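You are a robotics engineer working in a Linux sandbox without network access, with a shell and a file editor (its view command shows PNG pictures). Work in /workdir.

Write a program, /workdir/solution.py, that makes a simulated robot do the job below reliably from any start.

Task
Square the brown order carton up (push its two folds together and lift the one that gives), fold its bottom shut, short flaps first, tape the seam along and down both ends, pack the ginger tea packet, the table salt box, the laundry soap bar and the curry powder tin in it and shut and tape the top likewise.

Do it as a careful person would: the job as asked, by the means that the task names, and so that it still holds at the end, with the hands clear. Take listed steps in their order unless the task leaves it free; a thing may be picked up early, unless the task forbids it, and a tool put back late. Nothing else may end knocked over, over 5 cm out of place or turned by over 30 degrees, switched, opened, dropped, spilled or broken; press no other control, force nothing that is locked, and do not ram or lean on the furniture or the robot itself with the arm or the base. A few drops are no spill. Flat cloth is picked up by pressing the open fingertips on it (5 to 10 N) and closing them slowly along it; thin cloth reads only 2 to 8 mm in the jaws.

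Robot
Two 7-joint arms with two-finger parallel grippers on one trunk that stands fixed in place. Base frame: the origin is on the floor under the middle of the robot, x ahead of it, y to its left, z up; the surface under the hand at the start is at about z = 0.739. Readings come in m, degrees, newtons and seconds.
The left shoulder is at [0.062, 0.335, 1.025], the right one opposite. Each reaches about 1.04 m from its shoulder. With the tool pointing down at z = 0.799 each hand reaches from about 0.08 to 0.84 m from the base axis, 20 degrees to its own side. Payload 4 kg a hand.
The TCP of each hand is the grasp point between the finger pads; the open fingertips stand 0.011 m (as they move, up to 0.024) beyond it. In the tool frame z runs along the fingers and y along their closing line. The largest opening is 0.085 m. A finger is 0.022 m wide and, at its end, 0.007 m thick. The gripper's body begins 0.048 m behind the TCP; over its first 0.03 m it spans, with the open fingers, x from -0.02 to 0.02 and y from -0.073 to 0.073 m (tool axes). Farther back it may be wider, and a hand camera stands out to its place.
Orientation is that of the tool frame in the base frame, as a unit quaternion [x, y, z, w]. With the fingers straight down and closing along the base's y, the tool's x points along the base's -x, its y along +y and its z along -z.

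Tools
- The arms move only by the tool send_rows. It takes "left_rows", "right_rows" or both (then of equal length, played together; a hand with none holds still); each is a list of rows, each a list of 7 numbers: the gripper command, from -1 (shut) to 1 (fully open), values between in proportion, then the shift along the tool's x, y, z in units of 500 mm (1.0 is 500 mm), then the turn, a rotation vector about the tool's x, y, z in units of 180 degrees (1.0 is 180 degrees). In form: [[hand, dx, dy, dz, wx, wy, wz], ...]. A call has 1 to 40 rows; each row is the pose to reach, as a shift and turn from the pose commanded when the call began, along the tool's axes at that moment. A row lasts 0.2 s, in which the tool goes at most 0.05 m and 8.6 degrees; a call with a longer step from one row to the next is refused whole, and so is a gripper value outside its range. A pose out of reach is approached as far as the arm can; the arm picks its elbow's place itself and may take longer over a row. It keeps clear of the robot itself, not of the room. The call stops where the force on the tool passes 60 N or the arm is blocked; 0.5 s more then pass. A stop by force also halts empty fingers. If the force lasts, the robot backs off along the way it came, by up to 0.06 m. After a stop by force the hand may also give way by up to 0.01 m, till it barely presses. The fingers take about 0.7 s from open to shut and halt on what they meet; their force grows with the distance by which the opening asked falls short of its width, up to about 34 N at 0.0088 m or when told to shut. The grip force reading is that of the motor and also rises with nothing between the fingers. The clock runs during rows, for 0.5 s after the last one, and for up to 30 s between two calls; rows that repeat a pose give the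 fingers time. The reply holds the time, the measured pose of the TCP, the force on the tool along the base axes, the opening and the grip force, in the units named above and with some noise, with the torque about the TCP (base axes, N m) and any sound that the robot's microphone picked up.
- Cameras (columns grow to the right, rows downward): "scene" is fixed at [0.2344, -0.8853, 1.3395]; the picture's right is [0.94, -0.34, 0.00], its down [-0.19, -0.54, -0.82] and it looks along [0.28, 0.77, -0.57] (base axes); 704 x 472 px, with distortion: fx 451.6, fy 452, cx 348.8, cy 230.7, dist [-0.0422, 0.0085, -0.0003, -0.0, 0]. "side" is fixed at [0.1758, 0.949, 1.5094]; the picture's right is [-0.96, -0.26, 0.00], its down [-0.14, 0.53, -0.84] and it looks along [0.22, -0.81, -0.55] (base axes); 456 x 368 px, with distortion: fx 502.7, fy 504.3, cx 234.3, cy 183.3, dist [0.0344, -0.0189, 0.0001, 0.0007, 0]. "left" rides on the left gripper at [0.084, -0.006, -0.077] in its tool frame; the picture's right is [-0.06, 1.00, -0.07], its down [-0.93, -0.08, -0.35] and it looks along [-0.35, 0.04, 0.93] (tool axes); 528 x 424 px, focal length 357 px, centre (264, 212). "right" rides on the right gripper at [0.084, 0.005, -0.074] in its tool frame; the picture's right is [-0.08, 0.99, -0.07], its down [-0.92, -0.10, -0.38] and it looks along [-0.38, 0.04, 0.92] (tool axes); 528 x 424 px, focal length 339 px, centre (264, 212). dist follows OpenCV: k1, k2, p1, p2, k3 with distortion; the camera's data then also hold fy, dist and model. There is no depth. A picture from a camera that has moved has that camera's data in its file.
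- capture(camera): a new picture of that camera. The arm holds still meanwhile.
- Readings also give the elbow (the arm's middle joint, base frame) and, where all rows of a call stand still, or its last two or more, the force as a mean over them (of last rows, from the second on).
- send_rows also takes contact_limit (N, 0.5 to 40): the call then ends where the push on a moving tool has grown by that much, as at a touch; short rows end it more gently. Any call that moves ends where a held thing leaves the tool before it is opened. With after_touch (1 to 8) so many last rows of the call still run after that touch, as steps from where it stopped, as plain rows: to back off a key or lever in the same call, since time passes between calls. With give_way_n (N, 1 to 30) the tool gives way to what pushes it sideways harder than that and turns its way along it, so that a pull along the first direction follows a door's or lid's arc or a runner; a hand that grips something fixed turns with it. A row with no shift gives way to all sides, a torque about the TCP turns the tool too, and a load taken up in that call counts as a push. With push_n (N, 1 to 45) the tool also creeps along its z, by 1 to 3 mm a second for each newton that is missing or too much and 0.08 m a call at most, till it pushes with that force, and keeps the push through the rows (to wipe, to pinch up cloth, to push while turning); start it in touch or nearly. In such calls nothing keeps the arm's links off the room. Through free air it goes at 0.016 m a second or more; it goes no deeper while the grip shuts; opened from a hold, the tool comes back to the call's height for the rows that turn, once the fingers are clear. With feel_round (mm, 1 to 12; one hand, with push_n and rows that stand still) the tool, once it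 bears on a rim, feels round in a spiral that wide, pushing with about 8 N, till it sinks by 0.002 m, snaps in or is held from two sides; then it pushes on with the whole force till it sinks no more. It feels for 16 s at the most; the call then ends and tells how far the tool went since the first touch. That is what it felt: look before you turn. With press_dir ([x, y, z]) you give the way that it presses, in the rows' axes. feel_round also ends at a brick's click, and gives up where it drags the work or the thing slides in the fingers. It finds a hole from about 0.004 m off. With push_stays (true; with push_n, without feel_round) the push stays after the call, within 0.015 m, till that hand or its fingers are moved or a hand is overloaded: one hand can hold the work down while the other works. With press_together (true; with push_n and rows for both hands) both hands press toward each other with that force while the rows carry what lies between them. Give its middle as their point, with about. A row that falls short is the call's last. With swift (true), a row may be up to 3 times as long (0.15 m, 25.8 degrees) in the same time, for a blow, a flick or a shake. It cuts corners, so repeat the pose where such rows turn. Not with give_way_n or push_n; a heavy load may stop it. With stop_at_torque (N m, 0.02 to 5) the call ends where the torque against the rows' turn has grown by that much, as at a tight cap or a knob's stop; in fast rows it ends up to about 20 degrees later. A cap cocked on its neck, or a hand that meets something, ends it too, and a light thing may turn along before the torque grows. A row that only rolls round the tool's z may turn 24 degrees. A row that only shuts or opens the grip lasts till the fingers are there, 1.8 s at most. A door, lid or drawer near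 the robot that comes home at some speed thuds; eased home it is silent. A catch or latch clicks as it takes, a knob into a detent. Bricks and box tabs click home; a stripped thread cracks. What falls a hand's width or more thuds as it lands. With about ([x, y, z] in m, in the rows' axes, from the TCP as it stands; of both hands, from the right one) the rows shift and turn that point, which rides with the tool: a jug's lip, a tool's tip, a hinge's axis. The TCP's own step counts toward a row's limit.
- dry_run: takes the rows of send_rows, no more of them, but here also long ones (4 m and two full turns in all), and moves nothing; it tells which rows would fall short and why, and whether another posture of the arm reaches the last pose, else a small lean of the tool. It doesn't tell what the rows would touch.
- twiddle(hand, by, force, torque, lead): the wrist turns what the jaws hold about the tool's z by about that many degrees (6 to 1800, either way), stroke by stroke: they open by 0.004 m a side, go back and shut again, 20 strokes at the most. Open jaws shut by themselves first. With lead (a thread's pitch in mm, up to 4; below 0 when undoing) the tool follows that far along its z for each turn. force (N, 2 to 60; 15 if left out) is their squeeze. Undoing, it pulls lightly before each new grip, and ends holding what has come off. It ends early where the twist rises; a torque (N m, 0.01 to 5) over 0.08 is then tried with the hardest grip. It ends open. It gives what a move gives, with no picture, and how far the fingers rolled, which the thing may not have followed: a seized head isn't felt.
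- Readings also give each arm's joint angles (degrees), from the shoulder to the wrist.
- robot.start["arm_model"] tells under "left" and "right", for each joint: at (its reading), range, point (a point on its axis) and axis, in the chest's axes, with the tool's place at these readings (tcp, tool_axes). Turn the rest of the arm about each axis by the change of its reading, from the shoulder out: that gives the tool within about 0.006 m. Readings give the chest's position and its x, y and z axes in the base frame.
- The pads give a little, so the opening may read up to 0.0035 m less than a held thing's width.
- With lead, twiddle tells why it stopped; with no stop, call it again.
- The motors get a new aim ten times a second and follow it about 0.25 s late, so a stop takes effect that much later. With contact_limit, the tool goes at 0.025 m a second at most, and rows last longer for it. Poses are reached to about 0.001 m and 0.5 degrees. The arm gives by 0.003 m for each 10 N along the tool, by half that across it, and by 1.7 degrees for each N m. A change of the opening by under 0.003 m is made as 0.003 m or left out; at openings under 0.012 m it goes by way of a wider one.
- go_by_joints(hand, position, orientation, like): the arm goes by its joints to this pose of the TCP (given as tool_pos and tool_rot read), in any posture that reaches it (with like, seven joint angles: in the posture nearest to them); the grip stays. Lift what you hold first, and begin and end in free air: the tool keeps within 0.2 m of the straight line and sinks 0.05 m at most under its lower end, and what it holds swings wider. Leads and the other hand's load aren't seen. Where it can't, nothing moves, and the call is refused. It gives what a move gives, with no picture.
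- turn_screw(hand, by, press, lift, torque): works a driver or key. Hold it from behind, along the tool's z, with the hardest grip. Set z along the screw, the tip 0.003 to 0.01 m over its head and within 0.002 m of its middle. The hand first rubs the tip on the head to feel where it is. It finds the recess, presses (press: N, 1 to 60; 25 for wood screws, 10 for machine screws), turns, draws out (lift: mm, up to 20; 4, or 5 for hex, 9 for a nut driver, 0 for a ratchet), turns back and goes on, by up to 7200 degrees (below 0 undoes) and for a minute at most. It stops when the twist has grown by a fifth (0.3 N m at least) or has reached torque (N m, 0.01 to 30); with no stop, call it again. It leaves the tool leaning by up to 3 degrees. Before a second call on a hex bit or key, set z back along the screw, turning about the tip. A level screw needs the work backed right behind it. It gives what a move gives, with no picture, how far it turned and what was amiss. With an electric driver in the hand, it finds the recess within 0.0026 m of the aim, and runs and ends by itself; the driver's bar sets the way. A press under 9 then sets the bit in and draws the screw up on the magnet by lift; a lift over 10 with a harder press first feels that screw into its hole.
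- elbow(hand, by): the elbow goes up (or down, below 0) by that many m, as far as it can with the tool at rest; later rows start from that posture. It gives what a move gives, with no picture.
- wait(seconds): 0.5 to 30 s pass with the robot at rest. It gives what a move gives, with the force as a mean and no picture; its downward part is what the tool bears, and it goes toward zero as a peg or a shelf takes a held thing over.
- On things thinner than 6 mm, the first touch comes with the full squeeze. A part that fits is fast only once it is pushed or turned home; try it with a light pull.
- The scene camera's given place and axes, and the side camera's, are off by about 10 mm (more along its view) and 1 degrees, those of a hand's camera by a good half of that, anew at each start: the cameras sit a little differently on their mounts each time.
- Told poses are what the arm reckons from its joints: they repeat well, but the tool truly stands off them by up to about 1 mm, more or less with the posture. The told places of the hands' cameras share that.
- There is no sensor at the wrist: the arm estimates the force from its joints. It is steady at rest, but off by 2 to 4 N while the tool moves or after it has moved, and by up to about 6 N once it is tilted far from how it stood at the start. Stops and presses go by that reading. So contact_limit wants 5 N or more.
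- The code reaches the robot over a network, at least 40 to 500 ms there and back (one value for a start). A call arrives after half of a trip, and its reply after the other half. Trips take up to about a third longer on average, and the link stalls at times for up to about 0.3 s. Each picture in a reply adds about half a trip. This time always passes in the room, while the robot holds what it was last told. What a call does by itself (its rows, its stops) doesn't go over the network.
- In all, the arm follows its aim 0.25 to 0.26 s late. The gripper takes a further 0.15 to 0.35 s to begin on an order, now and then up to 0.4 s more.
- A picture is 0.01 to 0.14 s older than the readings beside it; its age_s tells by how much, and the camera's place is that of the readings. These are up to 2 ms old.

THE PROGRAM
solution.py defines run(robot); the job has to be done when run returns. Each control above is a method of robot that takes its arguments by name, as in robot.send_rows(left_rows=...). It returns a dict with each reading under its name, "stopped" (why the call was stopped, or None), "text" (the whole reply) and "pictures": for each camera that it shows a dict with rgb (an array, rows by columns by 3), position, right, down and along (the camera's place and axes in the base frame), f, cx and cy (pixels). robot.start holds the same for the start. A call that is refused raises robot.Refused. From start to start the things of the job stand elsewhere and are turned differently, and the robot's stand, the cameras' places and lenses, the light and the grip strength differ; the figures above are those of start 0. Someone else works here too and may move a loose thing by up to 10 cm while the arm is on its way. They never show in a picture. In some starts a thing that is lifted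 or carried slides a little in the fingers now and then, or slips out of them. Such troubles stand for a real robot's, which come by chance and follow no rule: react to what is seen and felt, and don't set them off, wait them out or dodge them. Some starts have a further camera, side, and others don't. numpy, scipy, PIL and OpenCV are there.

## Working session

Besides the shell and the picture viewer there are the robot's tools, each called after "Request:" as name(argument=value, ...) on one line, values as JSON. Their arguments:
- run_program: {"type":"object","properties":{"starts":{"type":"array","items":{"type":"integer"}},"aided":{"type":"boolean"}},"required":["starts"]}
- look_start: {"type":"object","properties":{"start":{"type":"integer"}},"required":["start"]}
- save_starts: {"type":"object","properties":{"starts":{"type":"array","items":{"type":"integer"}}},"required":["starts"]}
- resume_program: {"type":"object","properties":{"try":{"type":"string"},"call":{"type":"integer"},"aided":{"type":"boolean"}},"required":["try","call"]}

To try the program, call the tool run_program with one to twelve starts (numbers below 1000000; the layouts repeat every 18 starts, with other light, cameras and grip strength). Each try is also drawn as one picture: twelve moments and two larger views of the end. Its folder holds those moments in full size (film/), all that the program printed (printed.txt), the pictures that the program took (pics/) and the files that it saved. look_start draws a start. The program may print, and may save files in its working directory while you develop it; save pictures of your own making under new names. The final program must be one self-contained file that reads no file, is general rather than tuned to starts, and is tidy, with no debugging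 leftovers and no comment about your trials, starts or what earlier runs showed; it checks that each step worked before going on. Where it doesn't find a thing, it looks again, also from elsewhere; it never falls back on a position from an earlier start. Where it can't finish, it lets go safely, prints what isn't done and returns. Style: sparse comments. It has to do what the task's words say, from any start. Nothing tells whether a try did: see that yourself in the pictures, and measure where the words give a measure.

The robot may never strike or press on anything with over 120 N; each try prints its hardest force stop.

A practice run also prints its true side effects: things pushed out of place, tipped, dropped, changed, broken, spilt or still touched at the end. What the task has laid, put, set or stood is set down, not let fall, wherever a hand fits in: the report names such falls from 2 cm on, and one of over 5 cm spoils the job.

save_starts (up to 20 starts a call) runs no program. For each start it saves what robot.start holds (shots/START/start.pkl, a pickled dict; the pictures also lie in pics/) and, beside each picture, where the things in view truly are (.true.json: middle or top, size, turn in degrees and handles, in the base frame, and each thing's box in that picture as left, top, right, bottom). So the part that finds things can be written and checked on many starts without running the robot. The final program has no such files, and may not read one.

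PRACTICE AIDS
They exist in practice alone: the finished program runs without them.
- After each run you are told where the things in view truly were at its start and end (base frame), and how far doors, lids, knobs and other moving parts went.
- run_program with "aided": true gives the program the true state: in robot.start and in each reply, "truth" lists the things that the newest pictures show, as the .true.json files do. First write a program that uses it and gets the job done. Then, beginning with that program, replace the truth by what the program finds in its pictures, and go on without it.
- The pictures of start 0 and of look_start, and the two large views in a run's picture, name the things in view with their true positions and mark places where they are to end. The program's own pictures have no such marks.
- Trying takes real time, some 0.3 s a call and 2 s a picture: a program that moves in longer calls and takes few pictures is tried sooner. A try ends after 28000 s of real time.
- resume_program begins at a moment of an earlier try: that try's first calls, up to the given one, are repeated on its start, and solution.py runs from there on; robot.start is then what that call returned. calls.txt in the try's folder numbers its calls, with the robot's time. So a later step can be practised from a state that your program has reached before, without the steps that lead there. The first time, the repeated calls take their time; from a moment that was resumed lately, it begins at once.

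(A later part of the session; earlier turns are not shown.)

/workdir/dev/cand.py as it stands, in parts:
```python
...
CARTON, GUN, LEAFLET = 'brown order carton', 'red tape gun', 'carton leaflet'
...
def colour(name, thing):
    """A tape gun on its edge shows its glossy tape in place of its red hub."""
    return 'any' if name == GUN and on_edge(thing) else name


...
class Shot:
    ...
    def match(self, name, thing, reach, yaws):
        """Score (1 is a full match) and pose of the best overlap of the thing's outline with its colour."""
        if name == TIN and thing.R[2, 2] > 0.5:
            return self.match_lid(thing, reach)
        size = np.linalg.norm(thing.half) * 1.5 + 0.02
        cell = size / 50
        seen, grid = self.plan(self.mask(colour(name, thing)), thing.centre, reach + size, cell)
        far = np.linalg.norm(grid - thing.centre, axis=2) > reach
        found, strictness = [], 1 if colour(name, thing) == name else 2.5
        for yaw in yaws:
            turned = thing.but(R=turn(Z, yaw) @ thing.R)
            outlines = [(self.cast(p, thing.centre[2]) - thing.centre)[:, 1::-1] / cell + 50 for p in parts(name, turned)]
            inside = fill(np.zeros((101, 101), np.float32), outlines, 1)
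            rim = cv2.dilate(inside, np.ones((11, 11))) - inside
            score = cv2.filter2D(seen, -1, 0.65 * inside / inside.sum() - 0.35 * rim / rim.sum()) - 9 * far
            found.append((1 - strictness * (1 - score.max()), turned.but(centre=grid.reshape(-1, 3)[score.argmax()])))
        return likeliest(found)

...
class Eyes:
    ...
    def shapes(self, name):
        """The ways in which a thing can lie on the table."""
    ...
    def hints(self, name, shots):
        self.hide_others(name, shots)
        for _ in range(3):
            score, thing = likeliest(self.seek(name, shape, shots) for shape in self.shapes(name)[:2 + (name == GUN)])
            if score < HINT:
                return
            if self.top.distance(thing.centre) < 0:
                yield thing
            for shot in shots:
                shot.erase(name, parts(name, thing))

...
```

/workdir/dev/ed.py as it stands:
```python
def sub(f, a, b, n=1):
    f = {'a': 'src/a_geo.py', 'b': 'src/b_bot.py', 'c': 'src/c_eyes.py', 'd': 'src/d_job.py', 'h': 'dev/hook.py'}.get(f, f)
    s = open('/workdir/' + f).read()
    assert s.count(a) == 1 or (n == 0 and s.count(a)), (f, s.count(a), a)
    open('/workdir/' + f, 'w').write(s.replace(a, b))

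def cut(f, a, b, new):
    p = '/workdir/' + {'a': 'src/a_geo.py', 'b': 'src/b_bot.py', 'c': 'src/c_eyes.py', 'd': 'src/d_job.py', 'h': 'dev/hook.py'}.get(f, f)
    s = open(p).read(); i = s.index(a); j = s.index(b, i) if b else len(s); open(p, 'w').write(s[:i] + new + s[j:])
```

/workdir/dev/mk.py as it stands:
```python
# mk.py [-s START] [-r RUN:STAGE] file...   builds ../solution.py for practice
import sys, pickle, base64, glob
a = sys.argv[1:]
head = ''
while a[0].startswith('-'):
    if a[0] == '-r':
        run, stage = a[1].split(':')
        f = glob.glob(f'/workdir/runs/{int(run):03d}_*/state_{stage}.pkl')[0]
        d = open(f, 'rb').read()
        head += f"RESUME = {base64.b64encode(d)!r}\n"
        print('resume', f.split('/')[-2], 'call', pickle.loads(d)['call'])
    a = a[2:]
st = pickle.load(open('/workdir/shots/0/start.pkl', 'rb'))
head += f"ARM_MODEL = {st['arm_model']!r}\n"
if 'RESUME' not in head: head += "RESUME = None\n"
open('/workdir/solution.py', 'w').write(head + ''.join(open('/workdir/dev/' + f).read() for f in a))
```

```bash
cd /workdir && for s in 3059 3054; do grep -h "find\|!!\|station" $(find runs/095_start$s -name log.txt) | cut -c1-170; done; f=$(find runs/094_start3063 -name log.txt); awk '/^(2[4-9]|3[0-6]) /' $f | cut -c1-140
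```

```text
===== 0 find the things call 0 cpu 1
   find 35 s93 f100 brown orde err [-0.3  1.2  2. ] dy-0.0 corner 2.0 folds [0 0 0 0] | [0.515, 0.007, 0.746] y-71.0 t0 moved [9. 6.] 1
   find 40 s92 f85 s92 f89 carton lea err [-19.6  -4.2  -0.8] dy0.0 None
   find 43 s77 s49 s27 s78 s43 s-7 f98 f24 red tape g err [1.2 1.5 0.2] dy-0.0 None
   find 46 s84 s88 s90 s77 s85 f100 f21 f79 ginger tea err [0.9 0.1 0.2] dy-0.5 None
   find 48 s62 s62 s57 s58 s92 s80 s85 f100 f27 f78 table salt err [0.4 0.5 0.2] dy-0.4 None
   find 51 s93 s79 s94 s77 s82 f100 f24 f80 laundry so err [ 0.7 -0.1  0.2] dy-0.4 None
   find 54 s63 s59 s101 curry powd err [0.5 1.2 0.2] dy41.0 None
   station [ 0.46  -0.02   0.764] 205 95 flat [ 0.54  -0.065  0.751] in the way 1
   find 61 s94 f98 brown orde err [0.5 2.3 2. ] dy-0.1 corner 2.0 folds [0 0 0 0] | [0.515, 0.007, 0.746] y-71.0 t0 moved [1. 1.] 0
===== 0 find the things call 0 cpu 1
   find 37 s90 f99 brown orde err [-1.5  0.3  2.1] dy0.3 corner 2.0 folds [0 0 0 0] | [0.43, -0.141, 0.733] y-69.0 t0 moved [-2.  4.] 1
   find 44 s87 f84 s91 f86 carton lea err [-21.1   1.8  -0.7] dy0.2 None
   find 46 s77 s46 s3 s77 s44 s-7 f98 f27 red tape g err [-0.  -0.3  0.3] dy-0.6 None
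   find 49 s81 s80 s88 s74 s82 f99 f20 f78 ginger tea err [ 0.1 -0.1  0.3] dy0.2 None
   find 51 s74 s82 s94 s77 s83 f100 f30 f79 table salt err [ 0.2 -0.9  0.3] dy0.3 None
   find 54 s91 s73 s96 s74 s82 f100 f26 f79 laundry so err [ 0.5 -0.8  0.3] dy0.4 None
   find 57 s70 s58 s90 curry powd err [-0.8  0.4  0.3] dy-26.0 None
   station [ 0.5   -0.07   0.751] 200 90 flat [ 0.457 -0.212  0.738] in the way 3
   find 64 s91 f98 brown orde err [-0.8  1.2  2.1] dy0.2 corner 2.0 folds [0 0 0 0] | [0.43, -0.141, 0.733] y-69.0 t0 moved [0. 1.] 0
24 1194s tip_gun:bot.move(up)   |r F[1 3 0] gap85 g0  
25 shot btf:90 ltf:90 rtf:90 rw:90 ftf:90 [0.48, -0.063, 0.787] y15.0 t90
26 1196s return_gun:travel   |r F[0 3 0] gap85 g0 q[   7   38   10   86 -126  -65  154]  
27 1199s return_gun:travel   |r F[ 1  4 -1] gap85 g0 q[ -56   53  -78   57 -120  -89  175]  
28 1200s return_gun:travel elbow  |r F[ 1  2 -1] gap85 g0 q[ -56   53  -77   57 -120  -89  175]  
29 1202s return_gun:travel   |r F[0 2 0] gap85 g0 q[ -60   73 -123   59  -88 -106  176]  
30 1202s return_gun:travel   |r F[3 2 0] gap85 g0 q[ -60   72 -121   58  -90 -105  175]  
31 1217s return_gun:travel go_by_joints  |r F[ 0  3 -1] gap85 g0 q[-38  35  -1  54 -13  75  38]  
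32 1218s return_gun:travel   |r F[0 3 0] gap85 g0 q[-39  35  -1  60 -13  70  39]  
33 1218s return_gun:travel   |r F[2 3 0] gap85 g0 q[-39  35  -1  60 -13  69  39]  
35 1221s return_gun:travel   |r F[ 1  2 -1] gap85 g0 q[-37  26  -3  77 -13  61  42]  
36 1221s return_gun:travel   |r F[ 1  1 -2] gap85 g0 q[-37  27  -3  77 -13  61  42]  
```

```bash
cd /workdir && python3 - <<'E'
exec(open('dev/ed.py').read())
sub('c', "found, strictness = [], 1 if colour(name, thing) == name else 2.5", "found, strictness = [], 2.5 if colour(name, thing) == 'any' else 1")
sub('c', "self.shapes(name)[:2 + (name == GUN)]", "self.shapes(name)[:3 if name == GUN else 2]")
E
./mk.py -f && python3 dev/lint.py; awk 'length>128' solution.py | wc -l; cp solution.py keep/final_v5.py; rm -rf keep/src_v5; cp -r src keep/src_v5; cp solution.py dev/cand.py; python3 dev/edge_test.py 090_start3058 090_start3063 | cut -c1-250; grep -n "truth\|open(\|pickle\|print(" solution.py | cut -c1-120
```

```text
0
090_start3058 054:F99+88u 267:F100+93u 291:U52+50f 293:U95+114f 315:F100+93u 341:F100+91u 401:F100+92u 605:F100+96u 664:F100+94u
090_start3063 055:F94+81u 250:F93+80u 309:F94+82u 517:F93+78u 574:E71+88u@[ 646 -678]28 606:E72+81u@[ 645 -678]28 635:E71+86u@[ 646 -678]28 667:E70+88u@[ 645 -678]28 700:E71+86u@[ 646 -678]28
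988:                print(f'Setback: {trouble}')
1702:            print(f'Could not {task} ({trouble}). Not done: ' + ', '.join(step[0] for step in steps[k:]) + '.')
1706:    print('The carton is packed and sealed.')
```

Request:
run_program(starts=[3064,3065,3066,3067,3068,3069,3070,3071,3072,3073])

```text
start 3064: the program ran to its end; ended at 1413 s after 510 calls; force stops 0; side effects: none; picture: runs/096_start3064/film.png
truly, at the start (base frame, m): brown order carton middle [0.524, -0.236, 0.738], turned -125.0 degrees; ginger tea packet middle [0.403, -0.032, 0.754], turned 13.0 degrees; brown order carton inside top [0.488, -0.21, 0.814], turned -125.0 degrees; table salt box middle [0.563, 0.045, 0.756], turned 36.0 degrees; laundry soap bar middle [0.346, -0.173, 0.753], turned -132.0 degrees; curry powder tin middle [0.617, -0.013, 0.757], turned 144.0 degrees; brown order carton back top flap middle [0.511, -0.409, 0.747], turned to 0.0 degrees (shut 90.0, open 0.0); brown order carton back wall middle [0.438, -0.358, 0.747], turned to 178.0 degrees (shut 90.0, open 0.0); brown order carton front top flap middle [0.597, -0.287, 0.738], turned to 0.0 degrees (shut 90.0, open 0.0); brown order carton left top flap middle [0.611, -0.26, 0.744], turned to 0.0 degrees (shut 90.0, open 0.0); brown order carton back bottom flap middle [0.365, -0.307, 0.747], turned to 0.0 degrees (shut 90.0, open 0.0); brown order carton left wall middle [0.541, -0.211, 0.744], turned to 2.0 degrees (shut 90.0, open 0.0); brown order carton front bottom flap middle [0.451, -0.185, 0.738], turned to 0.0 degrees (shut 90.0, open 0.0); brown order carton left bottom flap middle [0.472, -0.162, 0.744], turned to 0.0 degrees (shut 90.0, open 0.0); carton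 leaflet middle [0.793, -0.333, 0.869], turned -96.0 degrees; red tape gun middle [0.506, -0.734, 0.765], turned -28.0 degrees
truly, at the end (base frame, m): brown order carton middle [0.482, -0.066, 0.788], turned 14.0 degrees; ginger tea packet middle [0.466, -0.15, 0.761], turned -76.0 degrees; brown order carton inside top [0.501, -0.14, 0.744], turned 14.0 degrees; table salt box middle [0.464, -0.151, 0.799], turned -76.0 degrees; laundry soap bar middle [0.539, -0.132, 0.76], turned 105.0 degrees; curry powder tin middle [0.541, -0.131, 0.798], turned 118.0 degrees; brown order carton front top flap middle [0.491, -0.103, 0.839], turned to 90.3 degrees (shut 90.0, open 0.0); brown order carton back top flap middle [0.512, -0.177, 0.839], turned to 90.2 degrees (shut 90.0, open 0.0); brown order carton left top flap middle [0.435, -0.156, 0.835], turned to 90.0 degrees (shut 90.0, open 0.0); brown order carton right top flap middle [0.568, -0.123, 0.835], turned to 90.0 degrees (shut 90.0, open 0.0); brown order carton back wall middle [0.521, -0.214, 0.788], turned to 90.7 degrees (shut 90.0, open 0.0); brown order carton left wall middle [0.398, -0.166, 0.788], turned to 89.3 degrees (shut 90.0, open 0.0); brown order carton right wall middle [0.605, -0.114, 0.788], turned to 89.3 degrees (shut 90.0, open 0.0); brown order carton front bottom flap middle [0.491, -0.103, 0.738], turned to 90.0 degrees (shut 90.0, open 0.0); brown order carton back bottom flap middle [0.512, -0.177, 0.738], turned to 90.0 degrees (shut 90.0, open 0.0); brown order carton left bottom flap middle [0.435, -0.156, 0.741], turned to 89.7 degrees (shut 90.0, open 0.0)
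truly, parts that move: brown order carton back top flap turns from 90 (shut) to 0 (open) degrees: 0 at the start, -80 to 90.3 on the way, 90.2 at the end; brown order carton back wall turns from 90 (shut) to 0 (open) degrees: 178 at the start, 48 to 178 on the way, 90.7 at the end; brown order carton front top flap turns from 90 (shut) to 0 (open) degrees: 0 at the start, -79.3 to 90.6 on the way, 90.3 at the end; brown order carton left top flap turns from 90 (shut) to 0 (open) degrees: 0 at the start, -1.5 to 98.9 on the way, 90 at the end; brown order carton back bottom flap turns from 90 (shut) to 0 (open) degrees: 0 at the start, 0 to 90.3 on the way, 90 at the end; brown order carton left wall turns from 90 (shut) to 0 (open) degrees: 2 at the start, 2 to 132 on the way, 89.3 at the end; brown order carton front bottom flap turns from 90 (shut) to 0 (open) degrees: 0 at the start, 0 to 90.6 on the way, 90 at the end; brown order carton left bottom flap turns from 90 (shut) to 0 (open) degrees: 0 at the start, -0.2 to 94.1 on the way, 89.7 at the end
The carton is packed and sealed.

start 3065: the program ran to its end; ended at 1224 s after 516 calls; force stops 0; side effects: none; picture: runs/096_start3065/film.png
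truly, at the start (base frame, m): brown order carton middle [0.375, -0.137, 0.732], turned -92.0 degrees; ginger tea packet middle [0.41, 0.251, 0.748], turned 75.0 degrees; brown order carton inside top [0.331, -0.136, 0.809], turned -92.0 degrees; table salt box middle [0.355, 0.041, 0.75], turned 12.0 degrees; laundry soap bar middle [0.481, 0.03, 0.747], turned 22.0 degrees; curry powder tin middle [0.458, 0.099, 0.751], turned 11.0 degrees; brown order carton back top flap middle [0.459, -0.29, 0.741], turned to 0.0 degrees (shut 90.0, open 0.0); brown order carton back wall middle [0.37, -0.287, 0.741], turned to 178.0 degrees (shut 90.0, open 0.0); brown order carton front top flap middle [0.464, -0.141, 0.732], turned to 0.0 degrees (shut 90.0, open 0.0); brown order carton left top flap middle [0.461, -0.11, 0.739], turned to 0.0 degrees (shut 90.0, open 0.0); brown order carton back bottom flap middle [0.281, -0.284, 0.741], turned to 0.0 degrees (shut 90.0, open 0.0); brown order carton left wall middle [0.376, -0.107, 0.739], turned to 2.0 degrees (shut 90.0, open 0.0); carton leaflet middle [0.715, -0.126, 0.863], turned -99.0 degrees; brown order carton front bottom flap middle [0.287, -0.134, 0.732], turned to 0.0 degrees (shut 90.0, open 0.0); brown order carton left bottom flap middle [0.292, -0.104, 0.739], turned to 0.0 degrees (shut 90.0, open 0.0); red tape gun middle [0.42, -0.593, 0.759], turned 15.0 degrees
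truly, at the end (base frame, m): brown order carton middle [0.402, -0.07, 0.783], turned 29.0 degrees; ginger tea packet middle [0.408, -0.155, 0.755], turned 119.0 degrees; brown order carton inside top [0.438, -0.138, 0.738], turned 29.0 degrees; table salt box middle [0.407, -0.156, 0.793], turned -61.0 degrees; laundry soap bar middle [0.474, -0.12, 0.754], turned -61.0 degrees; curry powder tin middle [0.476, -0.117, 0.792], turned -60.0 degrees; brown order carton right top flap middle [0.5, -0.105, 0.83], turned to 90.0 degrees (shut 90.0, open 0.0); brown order carton back top flap middle [0.46, -0.17, 0.833], turned to 90.3 degrees (shut 90.0, open 0.0); brown order carton left top flap middle [0.379, -0.169, 0.83], turned to 90.0 degrees (shut 90.0, open 0.0); brown order carton front top flap middle [0.42, -0.104, 0.833], turned to 90.3 degrees (shut 90.0, open 0.0); brown order carton back wall middle [0.478, -0.204, 0.783], turned to 91.3 degrees (shut 90.0, open 0.0); brown order carton right wall middle [0.534, -0.086, 0.783], turned to 88.7 degrees (shut 90.0, open 0.0); brown order carton left wall middle [0.346, -0.188, 0.783], turned to 88.7 degrees (shut 90.0, open 0.0); carton leaflet middle [0.715, -0.126, 0.863], turned -99.0 degrees; brown order carton left bottom flap middle [0.379, -0.169, 0.736], turned to 89.7 degrees (shut 90.0, open 0.0); brown order carton back bottom flap middle [0.46, -0.17, 0.732], turned to 90.0 degrees (shut 90.0, open 0.0)
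truly, parts that move: brown order carton back top flap turns from 90 (shut) to 0 (open) degrees: 0 at the start, -80.4 to 90.3 on the way, 90.3 at the end; brown order carton back wall turns from 90 (shut) to 0 (open) degrees: 178 at the start, 45 to 178 on the way, 91.3 at the end; brown order carton front top flap turns from 90 (shut) to 0 (open) degrees: 0 at the start, -79 to 90.6 on the way, 90.3 at the end; brown order carton left top flap turns from 90 (shut) to 0 (open) degrees: 0 at the start, -0.5 to 95.4 on the way, 90 at the end; brown order carton back bottom flap turns from 90 (shut) to 0 (open) degrees: 0 at the start, 0 to 90.3 on the way, 90 at the end; brown order carton left wall turns from 90 (shut) to 0 (open) degrees: 2 at the start, 2 to 135 on the way, 88.7 at the end; brown order carton front bottom flap turns from 90 (shut) to 0 (open) degrees: 0 at the start, -1.5 to 90.5 on the way, 90 at the end; brown order carton left bottom flap turns from 90 (shut) to 0 (open) degrees: 0 at the start, -0.3 to 94.5 on the way, 89.7 at the end
The carton is packed and sealed.

start 3066: the program ran to its end; ended at 1216 s after 508 calls; force stops 0; side effects: none; picture: runs/096_start3066/film.png
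truly, at the start (base frame, m): brown order carton middle [0.42, -0.046, 0.745], turned -95.0 degrees; ginger tea packet middle [0.264, 0.173, 0.761], turned 92.0 degrees; brown order carton inside top [0.375, -0.042, 0.822], turned -95.0 degrees; table salt box middle [0.597, 0.105, 0.763], turned -129.0 degrees; laundry soap bar middle [0.379, 0.14, 0.76], turned -148.0 degrees; curry powder tin middle [0.613, 0.211, 0.764], turned 2.0 degrees; brown order carton back top flap middle [0.495, -0.203, 0.754], turned to 0.0 degrees (shut 90.0, open 0.0); brown order carton front top flap middle [0.508, -0.054, 0.745], turned to 0.0 degrees (shut 90.0, open 0.0); brown order carton left top flap middle [0.507, -0.024, 0.751], turned to 0.0 degrees (shut 90.0, open 0.0); brown order carton right top flap middle [0.489, -0.233, 0.747], turned to -0.0 degrees (shut 90.0, open 0.0); brown order carton back wall middle [0.407, -0.196, 0.754], turned to 178.0 degrees (shut 90.0, open 0.0); brown order carton left wall middle [0.422, -0.016, 0.751], turned to 2.0 degrees (shut 90.0, open 0.0); brown order carton right wall middle [0.404, -0.226, 0.747], turned to 2.0 degrees (shut 90.0, open 0.0); carton leaflet middle [0.779, -0.025, 0.876], turned -87.0 degrees; brown order carton back bottom flap middle [0.318, -0.188, 0.754], turned to 0.0 degrees (shut 90.0, open 0.0); brown order carton front bottom flap middle [0.331, -0.039, 0.745], turned to 0.0 degrees (shut 90.0, open 0.0)
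truly, at the end (base frame, m): brown order carton middle [0.482, -0.07, 0.795], turned 15.0 degrees; ginger tea packet middle [0.465, -0.152, 0.768], turned 105.0 degrees; brown order carton inside top [0.502, -0.144, 0.751], turned 15.0 degrees; table salt box middle [0.464, -0.154, 0.806], turned 105.0 degrees; laundry soap bar middle [0.539, -0.134, 0.767], turned 105.0 degrees; curry powder tin middle [0.539, -0.133, 0.805], turned -13.0 degrees; brown order carton back top flap middle [0.512, -0.181, 0.846], turned to 90.3 degrees (shut 90.0, open 0.0); brown order carton front top flap middle [0.492, -0.107, 0.846], turned to 90.3 degrees (shut 90.0, open 0.0); brown order carton left top flap middle [0.435, -0.162, 0.842], turned to 90.0 degrees (shut 90.0, open 0.0); brown order carton right top flap middle [0.568, -0.126, 0.842], turned to 90.0 degrees (shut 90.0, open 0.0); brown order carton back wall middle [0.521, -0.218, 0.795], turned to 90.1 degrees (shut 90.0, open 0.0); brown order carton left wall middle [0.398, -0.172, 0.795], turned to 89.9 degrees (shut 90.0, open 0.0); brown order carton right wall middle [0.605, -0.117, 0.795], turned to 89.9 degrees (shut 90.0, open 0.0); brown order carton back bottom flap middle [0.512, -0.181, 0.745], turned to 90.0 degrees (shut 90.0, open 0.0); brown order carton front bottom flap middle [0.492, -0.107, 0.745], turned to 90.0 degrees (shut 90.0, open 0.0); brown order carton left bottom flap middle [0.435, -0.162, 0.749], turned to 89.7 degrees (shut 90.0, open 0.0)
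truly, parts that move: brown order carton back top flap turns from 90 (shut) to 0 (open) degrees: 0 at the start, -78.5 to 90.3 on the way, 90.3 at the end; brown order carton front top flap turns from 90 (shut) to 0 (open) degrees: 0 at the start, -79.2 to 90.6 on the way, 90.3 at the end; brown order carton left top flap turns from 90 (shut) to 0 (open) degrees: 0 at the start, -1.4 to 97.1 on the way, 90 at the end; brown order carton right top flap turns from 90 (shut) to 0 (open) degrees: -0 at the start, -1.7 to 95.1 on the way, 90 at the end; brown order carton back wall turns from 90 (shut) to 0 (open) degrees: 178 at the start, 47.1 to 178 on the way, 90.1 at the end; brown order carton left wall turns from 90 (shut) to 0 (open) degrees: 2 at the start, 2 to 132.9 on the way, 89.9 at the end; brown order carton right wall turns from 90 (shut) to 0 (open) degrees: 2 at the start, 2 to 132.9 on the way, 89.9 at the end; brown order carton back bottom flap turns from 90 (shut) to 0 (open) degrees: 0 at the start, 0 to 90.3 on the way, 90 at the end
The carton is packed and sealed.

start 3067: the program ran to its end; ended at 1418 s after 565 calls; force stops 0; side effects: none; picture: runs/096_start3067/film.png
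truly, at the start (base frame, m): brown order carton middle [0.705, -0.191, 0.746], turned -84.0 degrees; ginger tea packet middle [0.674, 0.065, 0.762], turned -55.0 degrees; brown order carton inside top [0.66, -0.195, 0.823], turned -84.0 degrees; table salt box middle [0.537, -0.019, 0.764], turned 150.0 degrees; laundry soap bar middle [0.547, 0.211, 0.761], turned 70.0 degrees; curry powder tin middle [0.438, -0.111, 0.765], turned 37.0 degrees; brown order carton back bottom flap middle [0.631, -0.349, 0.755], turned to 0.0 degrees (shut 90.0, open 0.0); brown order carton right bottom flap middle [0.638, -0.378, 0.749], turned to -0.0 degrees (shut 90.0, open 0.0); brown order carton back wall middle [0.719, -0.34, 0.755], turned to 178.0 degrees (shut 90.0, open 0.0); brown order carton right wall middle [0.722, -0.37, 0.749], turned to 2.0 degrees (shut 90.0, open 0.0); brown order carton front bottom flap middle [0.616, -0.2, 0.746], turned to 0.0 degrees (shut 90.0, open 0.0); brown order carton left bottom flap middle [0.617, -0.169, 0.753], turned to 0.0 degrees (shut 90.0, open 0.0); red tape gun middle [0.74, -0.585, 0.773], turned 25.0 degrees; brown order carton back top flap middle [0.808, -0.331, 0.755], turned to 0.0 degrees (shut 90.0, open 0.0); brown order carton left wall middle [0.702, -0.161, 0.753], turned to 2.0 degrees (shut 90.0, open 0.0); brown order carton right top flap middle [0.807, -0.362, 0.749], turned to -0.0 degrees (shut 90.0, open 0.0)
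truly, at the end (base frame, m): brown order carton middle [0.481, -0.028, 0.797], turned 12.0 degrees; ginger tea packet middle [0.462, -0.112, 0.769], turned -77.0 degrees; brown order carton inside top [0.498, -0.103, 0.752], turned 12.0 degrees; table salt box middle [0.461, -0.115, 0.807], turned 103.0 degrees; laundry soap bar middle [0.536, -0.096, 0.768], turned 103.0 degrees; curry powder tin middle [0.537, -0.096, 0.806], turned -18.0 degrees; brown order carton front top flap middle [0.489, -0.066, 0.847], turned to 90.3 degrees (shut 90.0, open 0.0); brown order carton back top flap middle [0.509, -0.14, 0.847], turned to 90.3 degrees (shut 90.0, open 0.0); brown order carton left top flap middle [0.432, -0.117, 0.844], turned to 90.0 degrees (shut 90.0, open 0.0); brown order carton right top flap middle [0.566, -0.089, 0.844], turned to 90.0 degrees (shut 90.0, open 0.0); brown order carton back wall middle [0.517, -0.178, 0.797], turned to 91.1 degrees (shut 90.0, open 0.0); brown order carton left wall middle [0.395, -0.126, 0.797], turned to 88.9 degrees (shut 90.0, open 0.0); brown order carton right wall middle [0.603, -0.08, 0.797], turned to 88.9 degrees (shut 90.0, open 0.0); brown order carton back bottom flap middle [0.509, -0.14, 0.746], turned to 90.0 degrees (shut 90.0, open 0.0); brown order carton left bottom flap middle [0.432, -0.117, 0.75], turned to 89.7 degrees (shut 90.0, open 0.0); brown order carton front bottom flap middle [0.489, -0.066, 0.746], turned to 90.0 degrees (shut 90.0, open 0.0)
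truly, parts that move: brown order carton back bottom flap turns from 90 (shut) to 0 (open) degrees: 0 at the start, 0 to 90.3 on the way, 90 at the end; brown order carton right bottom flap turns from 90 (shut) to 0 (open) degrees: -0 at the start, -0.2 to 96.5 on the way, 89.7 at the end; brown order carton back wall turns from 90 (shut) to 0 (open) degrees: 178 at the start, 48.2 to 178 on the way, 91.1 at the end; brown order carton right wall turns from 90 (shut) to 0 (open) degrees: 2 at the start, 2 to 131.8 on the way, 88.9 at the end; brown order carton front bottom flap turns from 90 (shut) to 0 (open) degrees: 0 at the start, 0 to 90.5 on the way, 90 at the end; brown order carton left bottom flap turns from 90 (shut) to 0 (open) degrees: 0 at the start, -0.3 to 94.2 on the way, 89.7 at the end; brown order carton back top flap turns from 90 (shut) to 0 (open) degrees: 0 at the start, -79 to 90.3 on the way, 90.3 at the end; brown order carton left wall turns from 90 (shut) to 0 (open) degrees: 2 at the start, 2 to 131.8 on the way, 88.9 at the end
Setback: the left hand lost what it held
Setback: the fingers missed the curry powder tin
Setback: the right hand lost what it held
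The carton is packed and sealed.

start 3068: the program ran to its end; ended at 1231 s after 541 calls; force stops 0; side effects: none; picture: runs/096_start3068/film.png
truly, at the start (base frame, m): brown order carton middle [0.471, -0.194, 0.747], turned -66.0 degrees; ginger tea packet middle [0.487, 0.012, 0.763], turned 109.0 degrees; brown order carton inside top [0.43, -0.213, 0.824], turned -66.0 degrees; table salt box middle [0.426, 0.14, 0.765], turned -106.0 degrees; laundry soap bar middle [0.63, 0.007, 0.762], turned 17.0 degrees; curry powder tin middle [0.548, 0.213, 0.766], turned 111.0 degrees; brown order carton back wall middle [0.532, -0.331, 0.756], turned to 178.0 degrees (shut 90.0, open 0.0); brown order carton back bottom flap middle [0.451, -0.367, 0.756], turned to 0.0 degrees (shut 90.0, open 0.0); brown order carton left wall middle [0.458, -0.167, 0.754], turned to 2.0 degrees (shut 90.0, open 0.0); brown order carton front bottom flap middle [0.39, -0.231, 0.747], turned to 0.0 degrees (shut 90.0, open 0.0); brown order carton left bottom flap middle [0.381, -0.202, 0.754], turned to 0.0 degrees (shut 90.0, open 0.0); brown order carton right wall middle [0.545, -0.359, 0.75], turned to 2.0 degrees (shut 90.0, open 0.0); brown order carton right bottom flap middle [0.467, -0.393, 0.75], turned to -0.0 degrees (shut 90.0, open 0.0); brown order carton back top flap middle [0.613, -0.294, 0.756], turned to 0.0 degrees (shut 90.0, open 0.0); brown order carton front top flap middle [0.552, -0.158, 0.747], turned to 0.0 degrees (shut 90.0, open 0.0); brown order carton left top flap middle [0.536, -0.132, 0.754], turned to 0.0 degrees (shut 90.0, open 0.0)
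truly, at the end (base frame, m): brown order carton middle [0.483, -0.062, 0.798], turned 14.0 degrees; ginger tea packet middle [0.467, -0.145, 0.811], turned 104.0 degrees; brown order carton inside top [0.501, -0.137, 0.753], turned 14.0 degrees; table salt box middle [0.467, -0.145, 0.773], turned -76.0 degrees; laundry soap bar middle [0.54, -0.128, 0.77], turned -76.0 degrees; curry powder tin middle [0.542, -0.127, 0.808], turned 114.0 degrees; brown order carton front top flap middle [0.492, -0.099, 0.848], turned to 90.3 degrees (shut 90.0, open 0.0); brown order carton back top flap middle [0.515, -0.173, 0.848], turned to 90.3 degrees (shut 90.0, open 0.0); brown order carton left top flap middle [0.436, -0.151, 0.845], turned to 90.0 degrees (shut 90.0, open 0.0); brown order carton right top flap middle [0.57, -0.121, 0.845], turned to 90.0 degrees (shut 90.0, open 0.0); brown order carton back wall middle [0.524, -0.21, 0.798], turned to 91.7 degrees (shut 90.0, open 0.0); brown order carton left wall middle [0.4, -0.162, 0.798], turned to 88.3 degrees (shut 90.0, open 0.0); brown order carton right wall middle [0.607, -0.111, 0.798], turned to 88.3 degrees (shut 90.0, open 0.0); brown order carton front bottom flap middle [0.492, -0.099, 0.747], turned to 90.0 degrees (shut 90.0, open 0.0); brown order carton left bottom flap middle [0.436, -0.151, 0.751], turned to 89.7 degrees (shut 90.0, open 0.0); brown order carton back bottom flap middle [0.515, -0.173, 0.747], turned to 90.0 degrees (shut 90.0, open 0.0)
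truly, parts that move: brown order carton back wall turns from 90 (shut) to 0 (open) degrees: 178 at the start, 46.7 to 178 on the way, 91.7 at the end; brown order carton back bottom flap turns from 90 (shut) to 0 (open) degrees: 0 at the start, 0 to 90.3 on the way, 90 at the end; brown order carton left wall turns from 90 (shut) to 0 (open) degrees: 2 at the start, 2 to 133.3 on the way, 88.3 at the end; brown order carton front bottom flap turns from 90 (shut) to 0 (open) degrees: 0 at the start, 0 to 90.5 on the way, 90 at the end; brown order carton left bottom flap turns from 90 (shut) to 0 (open) degrees: 0 at the start, -0.1 to 93.6 on the way, 89.7 at the end; brown order carton right wall turns from 90 (shut) to 0 (open) degrees: 2 at the start, 2 to 133.3 on the way, 88.3 at the end; brown order carton right bottom flap turns from 90 (shut) to 0 (open) degrees: -0 at the start, -0.1 to 93.6 on the way, 89.7 at the end; brown order carton back top flap turns from 90 (shut) to 0 (open) degrees: 0 at the start, -79.2 to 90.3 on the way, 90.3 at the end
The carton is packed and sealed.

start 3069: the program ran to its end; ended at 1265 s after 566 calls; force stops 0; side effects: none; picture: runs/096_start3069/film.png
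truly, at the start (base frame, m): brown order carton middle [0.498, -0.246, 0.74], turned -104.0 degrees; ginger tea packet middle [0.623, -0.049, 0.756], turned -38.0 degrees; brown order carton inside top [0.455, -0.235, 0.816], turned -104.0 degrees; table salt box middle [0.452, 0.037, 0.758], turned -21.0 degrees; laundry soap bar middle [0.382, -0.066, 0.755], turned 120.0 degrees; curry powder tin middle [0.626, 0.094, 0.759], turned 11.0 degrees; brown order carton back wall middle [0.463, -0.392, 0.749], turned to 178.0 degrees (shut 90.0, open 0.0); brown order carton right wall middle [0.455, -0.421, 0.742], turned to 2.0 degrees (shut 90.0, open 0.0); brown order carton back bottom flap middle [0.376, -0.371, 0.749], turned to 0.0 degrees (shut 90.0, open 0.0); brown order carton back top flap middle [0.549, -0.413, 0.749], turned to 0.0 degrees (shut 90.0, open 0.0); brown order carton right bottom flap middle [0.373, -0.401, 0.742], turned to -0.0 degrees (shut 90.0, open 0.0); brown order carton right top flap middle [0.538, -0.441, 0.742], turned to -0.0 degrees (shut 90.0, open 0.0); red tape gun middle [0.448, -0.65, 0.767], turned -39.0 degrees; brown order carton front bottom flap middle [0.412, -0.225, 0.74], turned to 0.0 degrees (shut 90.0, open 0.0); brown order carton front top flap middle [0.585, -0.267, 0.74], turned to 0.0 degrees (shut 90.0, open 0.0); brown order carton left wall middle [0.506, -0.217, 0.746], turned to 2.0 degrees (shut 90.0, open 0.0)
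truly, at the end (base frame, m): brown order carton middle [0.475, -0.07, 0.79], turned 20.0 degrees; ginger tea packet middle [0.465, -0.156, 0.803], turned -70.0 degrees; brown order carton inside top [0.502, -0.142, 0.746], turned 20.0 degrees; table salt box middle [0.467, -0.156, 0.765], turned -70.0 degrees; laundry soap bar middle [0.538, -0.129, 0.762], turned 110.0 degrees; curry powder tin middle [0.539, -0.13, 0.8], turned -60.0 degrees; brown order carton front top flap middle [0.488, -0.105, 0.841], turned to 90.3 degrees (shut 90.0, open 0.0); brown order carton left top flap middle [0.437, -0.166, 0.837], turned to 90.0 degrees (shut 90.0, open 0.0); brown order carton back top flap middle [0.515, -0.178, 0.841], turned to 90.2 degrees (shut 90.0, open 0.0); brown order carton right top flap middle [0.566, -0.118, 0.837], turned to 90.0 degrees (shut 90.0, open 0.0); brown order carton back wall middle [0.528, -0.214, 0.79], turned to 90.1 degrees (shut 90.0, open 0.0); brown order carton left wall middle [0.401, -0.179, 0.79], turned to 89.9 degrees (shut 90.0, open 0.0); brown order carton right wall middle [0.602, -0.105, 0.79], turned to 89.9 degrees (shut 90.0, open 0.0); brown order carton left bottom flap middle [0.437, -0.166, 0.743], turned to 89.7 degrees (shut 90.0, open 0.0); brown order carton front bottom flap middle [0.488, -0.105, 0.74], turned to 90.0 degrees (shut 90.0, open 0.0); brown order carton back bottom flap middle [0.515, -0.178, 0.74], turned to 90.0 degrees (shut 90.0, open 0.0)
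truly, parts that move: brown order carton back wall turns from 90 (shut) to 0 (open) degrees: 178 at the start, 47.8 to 178 on the way, 90.1 at the end; brown order carton right wall turns from 90 (shut) to 0 (open) degrees: 2 at the start, 2 to 132.2 on the way, 89.9 at the end; brown order carton back bottom flap turns from 90 (shut) to 0 (open) degrees: 0 at the start, 0 to 90.3 on the way, 90 at the end; brown order carton back top flap turns from 90 (shut) to 0 (open) degrees: 0 at the start, -79.7 to 90.3 on the way, 90.2 at the end; brown order carton right bottom flap turns from 90 (shut) to 0 (open) degrees: -0 at the start, -0.3 to 94.1 on the way, 89.7 at the end; brown order carton right top flap turns from 90 (shut) to 0 (open) degrees: -0 at the start, -1.5 to 95.5 on the way, 90 at the end; brown order carton front bottom flap turns from 90 (shut) to 0 (open) degrees: 0 at the start, -1.4 to 90.6 on the way, 90 at the end; brown order carton front top flap turns from 90 (shut) to 0 (open) degrees: 0 at the start, -79.1 to 90.7 on the way, 90.3 at the end
The carton is packed and sealed.

start 3070: the program ran to its end; ended at 1173 s after 484 calls; force stops 0; side effects: none; picture: runs/096_start3070/film.png
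truly, at the start (base frame, m): brown order carton middle [0.577, -0.194, 0.734], turned -108.0 degrees; ginger tea packet middle [0.495, 0.044, 0.75], turned -67.0 degrees; brown order carton inside top [0.534, -0.18, 0.81], turned -108.0 degrees; table salt box middle [0.65, -0.022, 0.752], turned 139.0 degrees; laundry soap bar middle [0.52, 0.163, 0.749], turned 40.0 degrees; curry powder tin middle [0.666, 0.051, 0.753], turned 44.0 degrees; brown order carton back bottom flap middle [0.446, -0.309, 0.743], turned to 0.0 degrees (shut 90.0, open 0.0); brown order carton back wall middle [0.53, -0.337, 0.743], turned to 178.0 degrees (shut 90.0, open 0.0); brown order carton right bottom flap middle [0.44, -0.339, 0.736], turned to -0.0 degrees (shut 90.0, open 0.0); brown order carton right wall middle [0.521, -0.365, 0.736], turned to 2.0 degrees (shut 90.0, open 0.0); brown order carton front bottom flap middle [0.492, -0.166, 0.734], turned to 0.0 degrees (shut 90.0, open 0.0); brown order carton left bottom flap middle [0.505, -0.139, 0.74], turned to 0.0 degrees (shut 90.0, open 0.0); brown order carton left wall middle [0.586, -0.165, 0.74], turned to 2.0 degrees (shut 90.0, open 0.0); brown order carton back top flap middle [0.614, -0.364, 0.743], turned to 0.0 degrees (shut 90.0, open 0.0); brown order carton right top flap middle [0.601, -0.392, 0.736], turned to -0.0 degrees (shut 90.0, open 0.0); brown order carton front top flap middle [0.661, -0.222, 0.734], turned to 0.0 degrees (shut 90.0, open 0.0)
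truly, at the end (base frame, m): brown order carton middle [0.489, -0.095, 0.784], turned 13.0 degrees; ginger tea packet middle [0.473, -0.177, 0.757], turned -76.0 degrees; brown order carton inside top [0.507, -0.17, 0.74], turned 13.0 degrees; table salt box middle [0.473, -0.179, 0.795], turned 104.0 degrees; laundry soap bar middle [0.546, -0.161, 0.756], turned -76.0 degrees; curry powder tin middle [0.55, -0.16, 0.794], turned 53.0 degrees; brown order carton back top flap middle [0.522, -0.206, 0.835], turned to 90.3 degrees (shut 90.0, open 0.0); brown order carton front top flap middle [0.498, -0.132, 0.835], turned to 90.3 degrees (shut 90.0, open 0.0); brown order carton left top flap middle [0.443, -0.184, 0.831], turned to 90.0 degrees (shut 90.0, open 0.0); brown order carton right top flap middle [0.577, -0.154, 0.831], turned to 90.0 degrees (shut 90.0, open 0.0); brown order carton back wall middle [0.531, -0.243, 0.784], turned to 92.5 degrees (shut 90.0, open 0.0); brown order carton left wall middle [0.406, -0.194, 0.784], turned to 87.5 degrees (shut 90.0, open 0.0); brown order carton right wall middle [0.614, -0.144, 0.784], turned to 87.5 degrees (shut 90.0, open 0.0); brown order carton back bottom flap middle [0.522, -0.206, 0.734], turned to 90.0 degrees (shut 90.0, open 0.0); brown order carton front bottom flap middle [0.498, -0.132, 0.734], turned to 90.0 degrees (shut 90.0, open 0.0); brown order carton left bottom flap middle [0.443, -0.184, 0.737], turned to 89.7 degrees (shut 90.0, open 0.0)
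truly, parts that move: brown order carton back bottom flap turns from 90 (shut) to 0 (open) degrees: 0 at the start, 0 to 90.3 on the way, 90 at the end; brown order carton back wall turns from 90 (shut) to 0 (open) degrees: 178 at the start, 46.3 to 178 on the way, 92.5 at the end; brown order carton right bottom flap turns from 90 (shut) to 0 (open) degrees: -0 at the start, -0 to 94.9 on the way, 89.7 at the end; brown order carton right wall turns from 90 (shut) to 0 (open) degrees: 2 at the start, 2 to 133.7 on the way, 87.5 at the end; brown order carton front bottom flap turns from 90 (shut) to 0 (open) degrees: 0 at the start, 0 to 90.5 on the way, 90 at the end; brown order carton left bottom flap turns from 90 (shut) to 0 (open) degrees: 0 at the start, -0.3 to 95.9 on the way, 89.7 at the end; brown order carton left wall turns from 90 (shut) to 0 (open) degrees: 2 at the start, 2 to 133.7 on the way, 87.5 at the end; brown order carton back top flap turns from 90 (shut) to 0 (open) degrees: 0 at the start, -79.4 to 90.4 on the way, 90.3 at the end
The carton is packed and sealed.

start 3071: the program ran to its end; ended at 1361 s after 537 calls; force stops 0; side effects: order curry was dropped, not set down; curry powder tin was let fall 10 cm into its place; picture: runs/096_start3071/film.png
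truly, at the start (base frame, m): brown order carton middle [0.49, -0.207, 0.75], turned -96.0 degrees; ginger tea packet middle [0.584, 0.015, 0.766], turned -77.0 degrees; brown order carton inside top [0.446, -0.202, 0.827], turned -96.0 degrees; table salt box middle [0.495, 0.212, 0.768], turned -65.0 degrees; laundry soap bar middle [0.476, 0.084, 0.765], turned 134.0 degrees; curry powder tin middle [0.657, -0.037, 0.769], turned 33.0 degrees; brown order carton back top flap middle [0.562, -0.366, 0.759], turned to 0.0 degrees (shut 90.0, open 0.0); brown order carton back wall middle [0.474, -0.356, 0.759], turned to 178.0 degrees (shut 90.0, open 0.0); brown order carton front top flap middle [0.578, -0.217, 0.75], turned to 0.0 degrees (shut 90.0, open 0.0); brown order carton back bottom flap middle [0.385, -0.347, 0.759], turned to 0.0 degrees (shut 90.0, open 0.0); brown order carton left top flap middle [0.578, -0.186, 0.757], turned to 0.0 degrees (shut 90.0, open 0.0); brown order carton left wall middle [0.493, -0.177, 0.757], turned to 2.0 degrees (shut 90.0, open 0.0); brown order carton front bottom flap middle [0.402, -0.197, 0.75], turned to 0.0 degrees (shut 90.0, open 0.0); brown order carton left bottom flap middle [0.409, -0.168, 0.757], turned to 0.0 degrees (shut 90.0, open 0.0); carton leaflet middle [0.813, -0.23, 0.881], turned -95.0 degrees; red tape gun middle [0.446, -0.613, 0.777], turned 9.0 degrees
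truly, at the end (base frame, m): brown order carton middle [0.472, -0.032, 0.801], turned 14.0 degrees; ginger tea packet middle [0.456, -0.117, 0.773], turned -76.0 degrees; brown order carton inside top [0.491, -0.107, 0.756], turned 14.0 degrees; table salt box middle [0.453, -0.117, 0.811], turned -77.0 degrees; laundry soap bar middle [0.528, -0.098, 0.772], turned 103.0 degrees; curry powder tin middle [0.534, -0.091, 0.81], turned 3.0 degrees; brown order carton back top flap middle [0.502, -0.144, 0.851], turned to 90.2 degrees (shut 90.0, open 0.0); brown order carton front top flap middle [0.481, -0.069, 0.851], turned to 90.3 degrees (shut 90.0, open 0.0); brown order carton left top flap middle [0.425, -0.122, 0.848], turned to 90.0 degrees (shut 90.0, open 0.0); brown order carton right top flap middle [0.559, -0.091, 0.848], turned to 90.0 degrees (shut 90.0, open 0.0); brown order carton back wall middle [0.511, -0.181, 0.801], turned to 91.1 degrees (shut 90.0, open 0.0); brown order carton left wall middle [0.388, -0.132, 0.801], turned to 88.9 degrees (shut 90.0, open 0.0); brown order carton right wall middle [0.596, -0.082, 0.801], turned to 88.9 degrees (shut 90.0, open 0.0); brown order carton left bottom flap middle [0.425, -0.122, 0.754], turned to 89.7 degrees (shut 90.0, open 0.0); brown order carton back bottom flap middle [0.502, -0.144, 0.75], turned to 90.0 degrees (shut 90.0, open 0.0); brown order carton front bottom flap middle [0.481, -0.069, 0.75], turned to 90.0 degrees (shut 90.0, open 0.0)
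truly, parts that move: brown order carton back top flap turns from 90 (shut) to 0 (open) degrees: 0 at the start, -78.3 to 90.3 on the way, 90.2 at the end; brown order carton back wall turns from 90 (shut) to 0 (open) degrees: 178 at the start, 47.1 to 178 on the way, 91.1 at the end; brown order carton front top flap turns from 90 (shut) to 0 (open) degrees: 0 at the start, -76.2 to 90.6 on the way, 90.3 at the end; brown order carton back bottom flap turns from 90 (shut) to 0 (open) degrees: 0 at the start, 0 to 90.3 on the way, 90 at the end; brown order carton left top flap turns from 90 (shut) to 0 (open) degrees: 0 at the start, -3.3 to 95.2 on the way, 90 at the end; brown order carton left wall turns from 90 (shut) to 0 (open) degrees: 2 at the start, 2 to 132.9 on the way, 88.9 at the end; brown order carton front bottom flap turns from 90 (shut) to 0 (open) degrees: 0 at the start, 0 to 90.5 on the way, 90 at the end; brown order carton left bottom flap turns from 90 (shut) to 0 (open) degrees: 0 at the start, -0.2 to 93.8 on the way, 89.7 at the end
Setback: the left hand lost what it held
Setback: the left hand lost what it held
The carton is packed and sealed.

start 3072: the program ran to its end; ended at 1286 s after 591 calls; force stops 0; side effects: none; picture: runs/096_start3072/film.png
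truly, at the start (base frame, m): brown order carton middle [0.43, -0.141, 0.733], turned -69.0 degrees; ginger tea packet middle [0.566, 0.252, 0.749], turned -18.0 degrees; brown order carton inside top [0.389, -0.157, 0.81], turned -69.0 degrees; table salt box middle [0.403, 0.092, 0.751], turned 91.0 degrees; laundry soap bar middle [0.556, 0.138, 0.748], turned -176.0 degrees; curry powder tin middle [0.449, 0.232, 0.752], turned -64.0 degrees; brown order carton back top flap middle [0.567, -0.248, 0.742], turned to 0.0 degrees (shut 90.0, open 0.0); brown order carton back wall middle [0.484, -0.281, 0.742], turned to 178.0 degrees (shut 90.0, open 0.0); brown order carton back bottom flap middle [0.402, -0.313, 0.742], turned to 0.0 degrees (shut 90.0, open 0.0); red tape gun middle [0.622, -0.464, 0.76], turned -26.0 degrees; brown order carton front top flap middle [0.513, -0.109, 0.733], turned to 0.0 degrees (shut 90.0, open 0.0); brown order carton left top flap middle [0.498, -0.082, 0.74], turned to 0.0 degrees (shut 90.0, open 0.0); brown order carton left wall middle [0.419, -0.113, 0.74], turned to 2.0 degrees (shut 90.0, open 0.0); brown order carton front bottom flap middle [0.347, -0.173, 0.733], turned to 0.0 degrees (shut 90.0, open 0.0); brown order carton left bottom flap middle [0.34, -0.144, 0.74], turned to 0.0 degrees (shut 90.0, open 0.0); carton leaflet middle [0.826, -0.069, 0.864], turned -95.0 degrees
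truly, at the end (base frame, m): brown order carton middle [0.475, -0.002, 0.784], turned 20.0 degrees; ginger tea packet middle [0.466, -0.088, 0.756], turned -70.0 degrees; brown order carton inside top [0.501, -0.074, 0.739], turned 20.0 degrees; table salt box middle [0.466, -0.088, 0.794], turned 110.0 degrees; laundry soap bar middle [0.537, -0.062, 0.755], turned 110.0 degrees; curry powder tin middle [0.537, -0.06, 0.793], turned 22.0 degrees; brown order carton front top flap middle [0.488, -0.038, 0.834], turned to 90.3 degrees (shut 90.0, open 0.0); brown order carton back top flap middle [0.514, -0.111, 0.834], turned to 90.3 degrees (shut 90.0, open 0.0); brown order carton left top flap middle [0.437, -0.098, 0.831], turned to 90.0 degrees (shut 90.0, open 0.0); brown order carton right top flap middle [0.566, -0.051, 0.831], turned to 90.0 degrees (shut 90.0, open 0.0); brown order carton back wall middle [0.527, -0.147, 0.784], turned to 90.0 degrees (shut 90.0, open 0.0); brown order carton left wall middle [0.401, -0.111, 0.784], turned to 90.0 degrees (shut 90.0, open 0.0); brown order carton right wall middle [0.602, -0.038, 0.784], turned to 90.0 degrees (shut 90.0, open 0.0); brown order carton front bottom flap middle [0.488, -0.038, 0.733], turned to 90.0 degrees (shut 90.0, open 0.0); brown order carton back bottom flap middle [0.514, -0.111, 0.733], turned to 90.0 degrees (shut 90.0, open 0.0); brown order carton left bottom flap middle [0.437, -0.098, 0.737], turned to 89.7 degrees (shut 90.0, open 0.0)
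truly, parts that move: brown order carton back top flap turns from 90 (shut) to 0 (open) degrees: 0 at the start, -79.1 to 90.3 on the way, 90.3 at the end; brown order carton back wall turns from 90 (shut) to 0 (open) degrees: 178 at the start, 45 to 178 on the way, 90 at the end; brown order carton back bottom flap turns from 90 (shut) to 0 (open) degrees: 0 at the start, 0 to 90.3 on the way, 90 at the end; brown order carton front top flap turns from 90 (shut) to 0 (open) degrees: 0 at the start, -80.1 to 90.7 on the way, 90.3 at the end; brown order carton left top flap turns from 90 (shut) to 0 (open) degrees: 0 at the start, -1.5 to 95.3 on the way, 90 at the end; brown order carton left wall turns from 90 (shut) to 0 (open) degrees: 2 at the start, 2 to 135 on the way, 90 at the end; brown order carton front bottom flap turns from 90 (shut) to 0 (open) degrees: 0 at the start, 0 to 90.6 on the way, 90 at the end; brown order carton left bottom flap turns from 90 (shut) to 0 (open) degrees: 0 at the start, -0.1 to 94 on the way, 89.7 at the end
The carton is packed and sealed.

start 3073: the program ran to its end; ended at 1330 s after 555 calls; force stops 0; side effects: none; picture: runs/096_start3073/film.png
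truly, at the start (base frame, m): brown order carton middle [0.483, -0.032, 0.75], turned -66.0 degrees; ginger tea packet middle [0.506, 0.148, 0.766], turned -99.0 degrees; brown order carton inside top [0.442, -0.05, 0.827], turned -66.0 degrees; table salt box middle [0.392, 0.275, 0.768], turned -169.0 degrees; laundry soap bar middle [0.379, 0.134, 0.765], turned 85.0 degrees; curry powder tin middle [0.585, 0.317, 0.769], turned 80.0 degrees; brown order carton back wall middle [0.543, -0.169, 0.759], turned to 178.0 degrees (shut 90.0, open 0.0); brown order carton back top flap middle [0.625, -0.133, 0.759], turned to 0.0 degrees (shut 90.0, open 0.0); brown order carton left wall middle [0.471, -0.004, 0.757], turned to 2.0 degrees (shut 90.0, open 0.0); brown order carton right wall middle [0.556, -0.197, 0.753], turned to 2.0 degrees (shut 90.0, open 0.0); brown order carton front top flap middle [0.564, 0.004, 0.75], turned to 0.0 degrees (shut 90.0, open 0.0); brown order carton right top flap middle [0.633, -0.162, 0.753], turned to -0.0 degrees (shut 90.0, open 0.0); brown order carton left top flap middle [0.548, 0.03, 0.757], turned to 0.0 degrees (shut 90.0, open 0.0); brown order carton back bottom flap middle [0.462, -0.205, 0.759], turned to 0.0 degrees (shut 90.0, open 0.0); brown order carton front bottom flap middle [0.402, -0.067, 0.75], turned to 0.0 degrees (shut 90.0, open 0.0); brown order carton right bottom flap middle [0.478, -0.231, 0.753], turned to -0.0 degrees (shut 90.0, open 0.0)
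truly, at the end (base frame, m): brown order carton middle [0.462, 0.07, 0.801], turned 19.0 degrees; ginger tea packet middle [0.452, -0.014, 0.773], turned -71.0 degrees; brown order carton inside top [0.488, -0.002, 0.756], turned 19.0 degrees; table salt box middle [0.452, -0.015, 0.811], turned 109.0 degrees; laundry soap bar middle [0.524, 0.01, 0.772], turned 109.0 degrees; curry powder tin middle [0.523, 0.011, 0.81], turned 89.0 degrees; brown order carton back top flap middle [0.501, -0.038, 0.851], turned to 90.2 degrees (shut 90.0, open 0.0); brown order carton front top flap middle [0.475, 0.034, 0.851], turned to 90.3 degrees (shut 90.0, open 0.0); brown order carton left top flap middle [0.423, -0.025, 0.848], turned to 90.0 degrees (shut 90.0, open 0.0); brown order carton right top flap middle [0.553, 0.02, 0.848], turned to 90.0 degrees (shut 90.0, open 0.0); brown order carton back wall middle [0.514, -0.075, 0.801], turned to 90.4 degrees (shut 90.0, open 0.0); brown order carton left wall middle [0.387, -0.038, 0.801], turned to 89.6 degrees (shut 90.0, open 0.0); brown order carton right wall middle [0.589, 0.033, 0.801], turned to 89.6 degrees (shut 90.0, open 0.0); brown order carton back bottom flap middle [0.501, -0.038, 0.75], turned to 90.0 degrees (shut 90.0, open 0.0); brown order carton left bottom flap middle [0.423, -0.025, 0.754], turned to 89.7 degrees (shut 90.0, open 0.0); brown order carton front bottom flap middle [0.475, 0.034, 0.75], turned to 90.0 degrees (shut 90.0, open 0.0)
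truly, parts that move: brown order carton back wall turns from 90 (shut) to 0 (open) degrees: 178 at the start, 46.8 to 178 on the way, 90.4 at the end; brown order carton back top flap turns from 90 (shut) to 0 (open) degrees: 0 at the start, -79.1 to 90.3 on the way, 90.2 at the end; brown order carton left wall turns from 90 (shut) to 0 (open) degrees: 2 at the start, 2 to 133.2 on the way, 89.6 at the end; brown order carton right wall turns from 90 (shut) to 0 (open) degrees: 2 at the start, 2 to 133.2 on the way, 89.6 at the end; brown order carton front top flap turns from 90 (shut) to 0 (open) degrees: 0 at the start, -79.2 to 90.7 on the way, 90.3 at the end; brown order carton right top flap turns from 90 (shut) to 0 (open) degrees: -0 at the start, -1.1 to 95.7 on the way, 90 at the end; brown order carton left top flap turns from 90 (shut) to 0 (open) degrees: 0 at the start, -1.5 to 96.6 on the way, 90 at the end; brown order carton back bottom flap turns from 90 (shut) to 0 (open) degrees: 0 at the start, 0 to 90.3 on the way, 90 at the end
The carton is packed and sealed.
```

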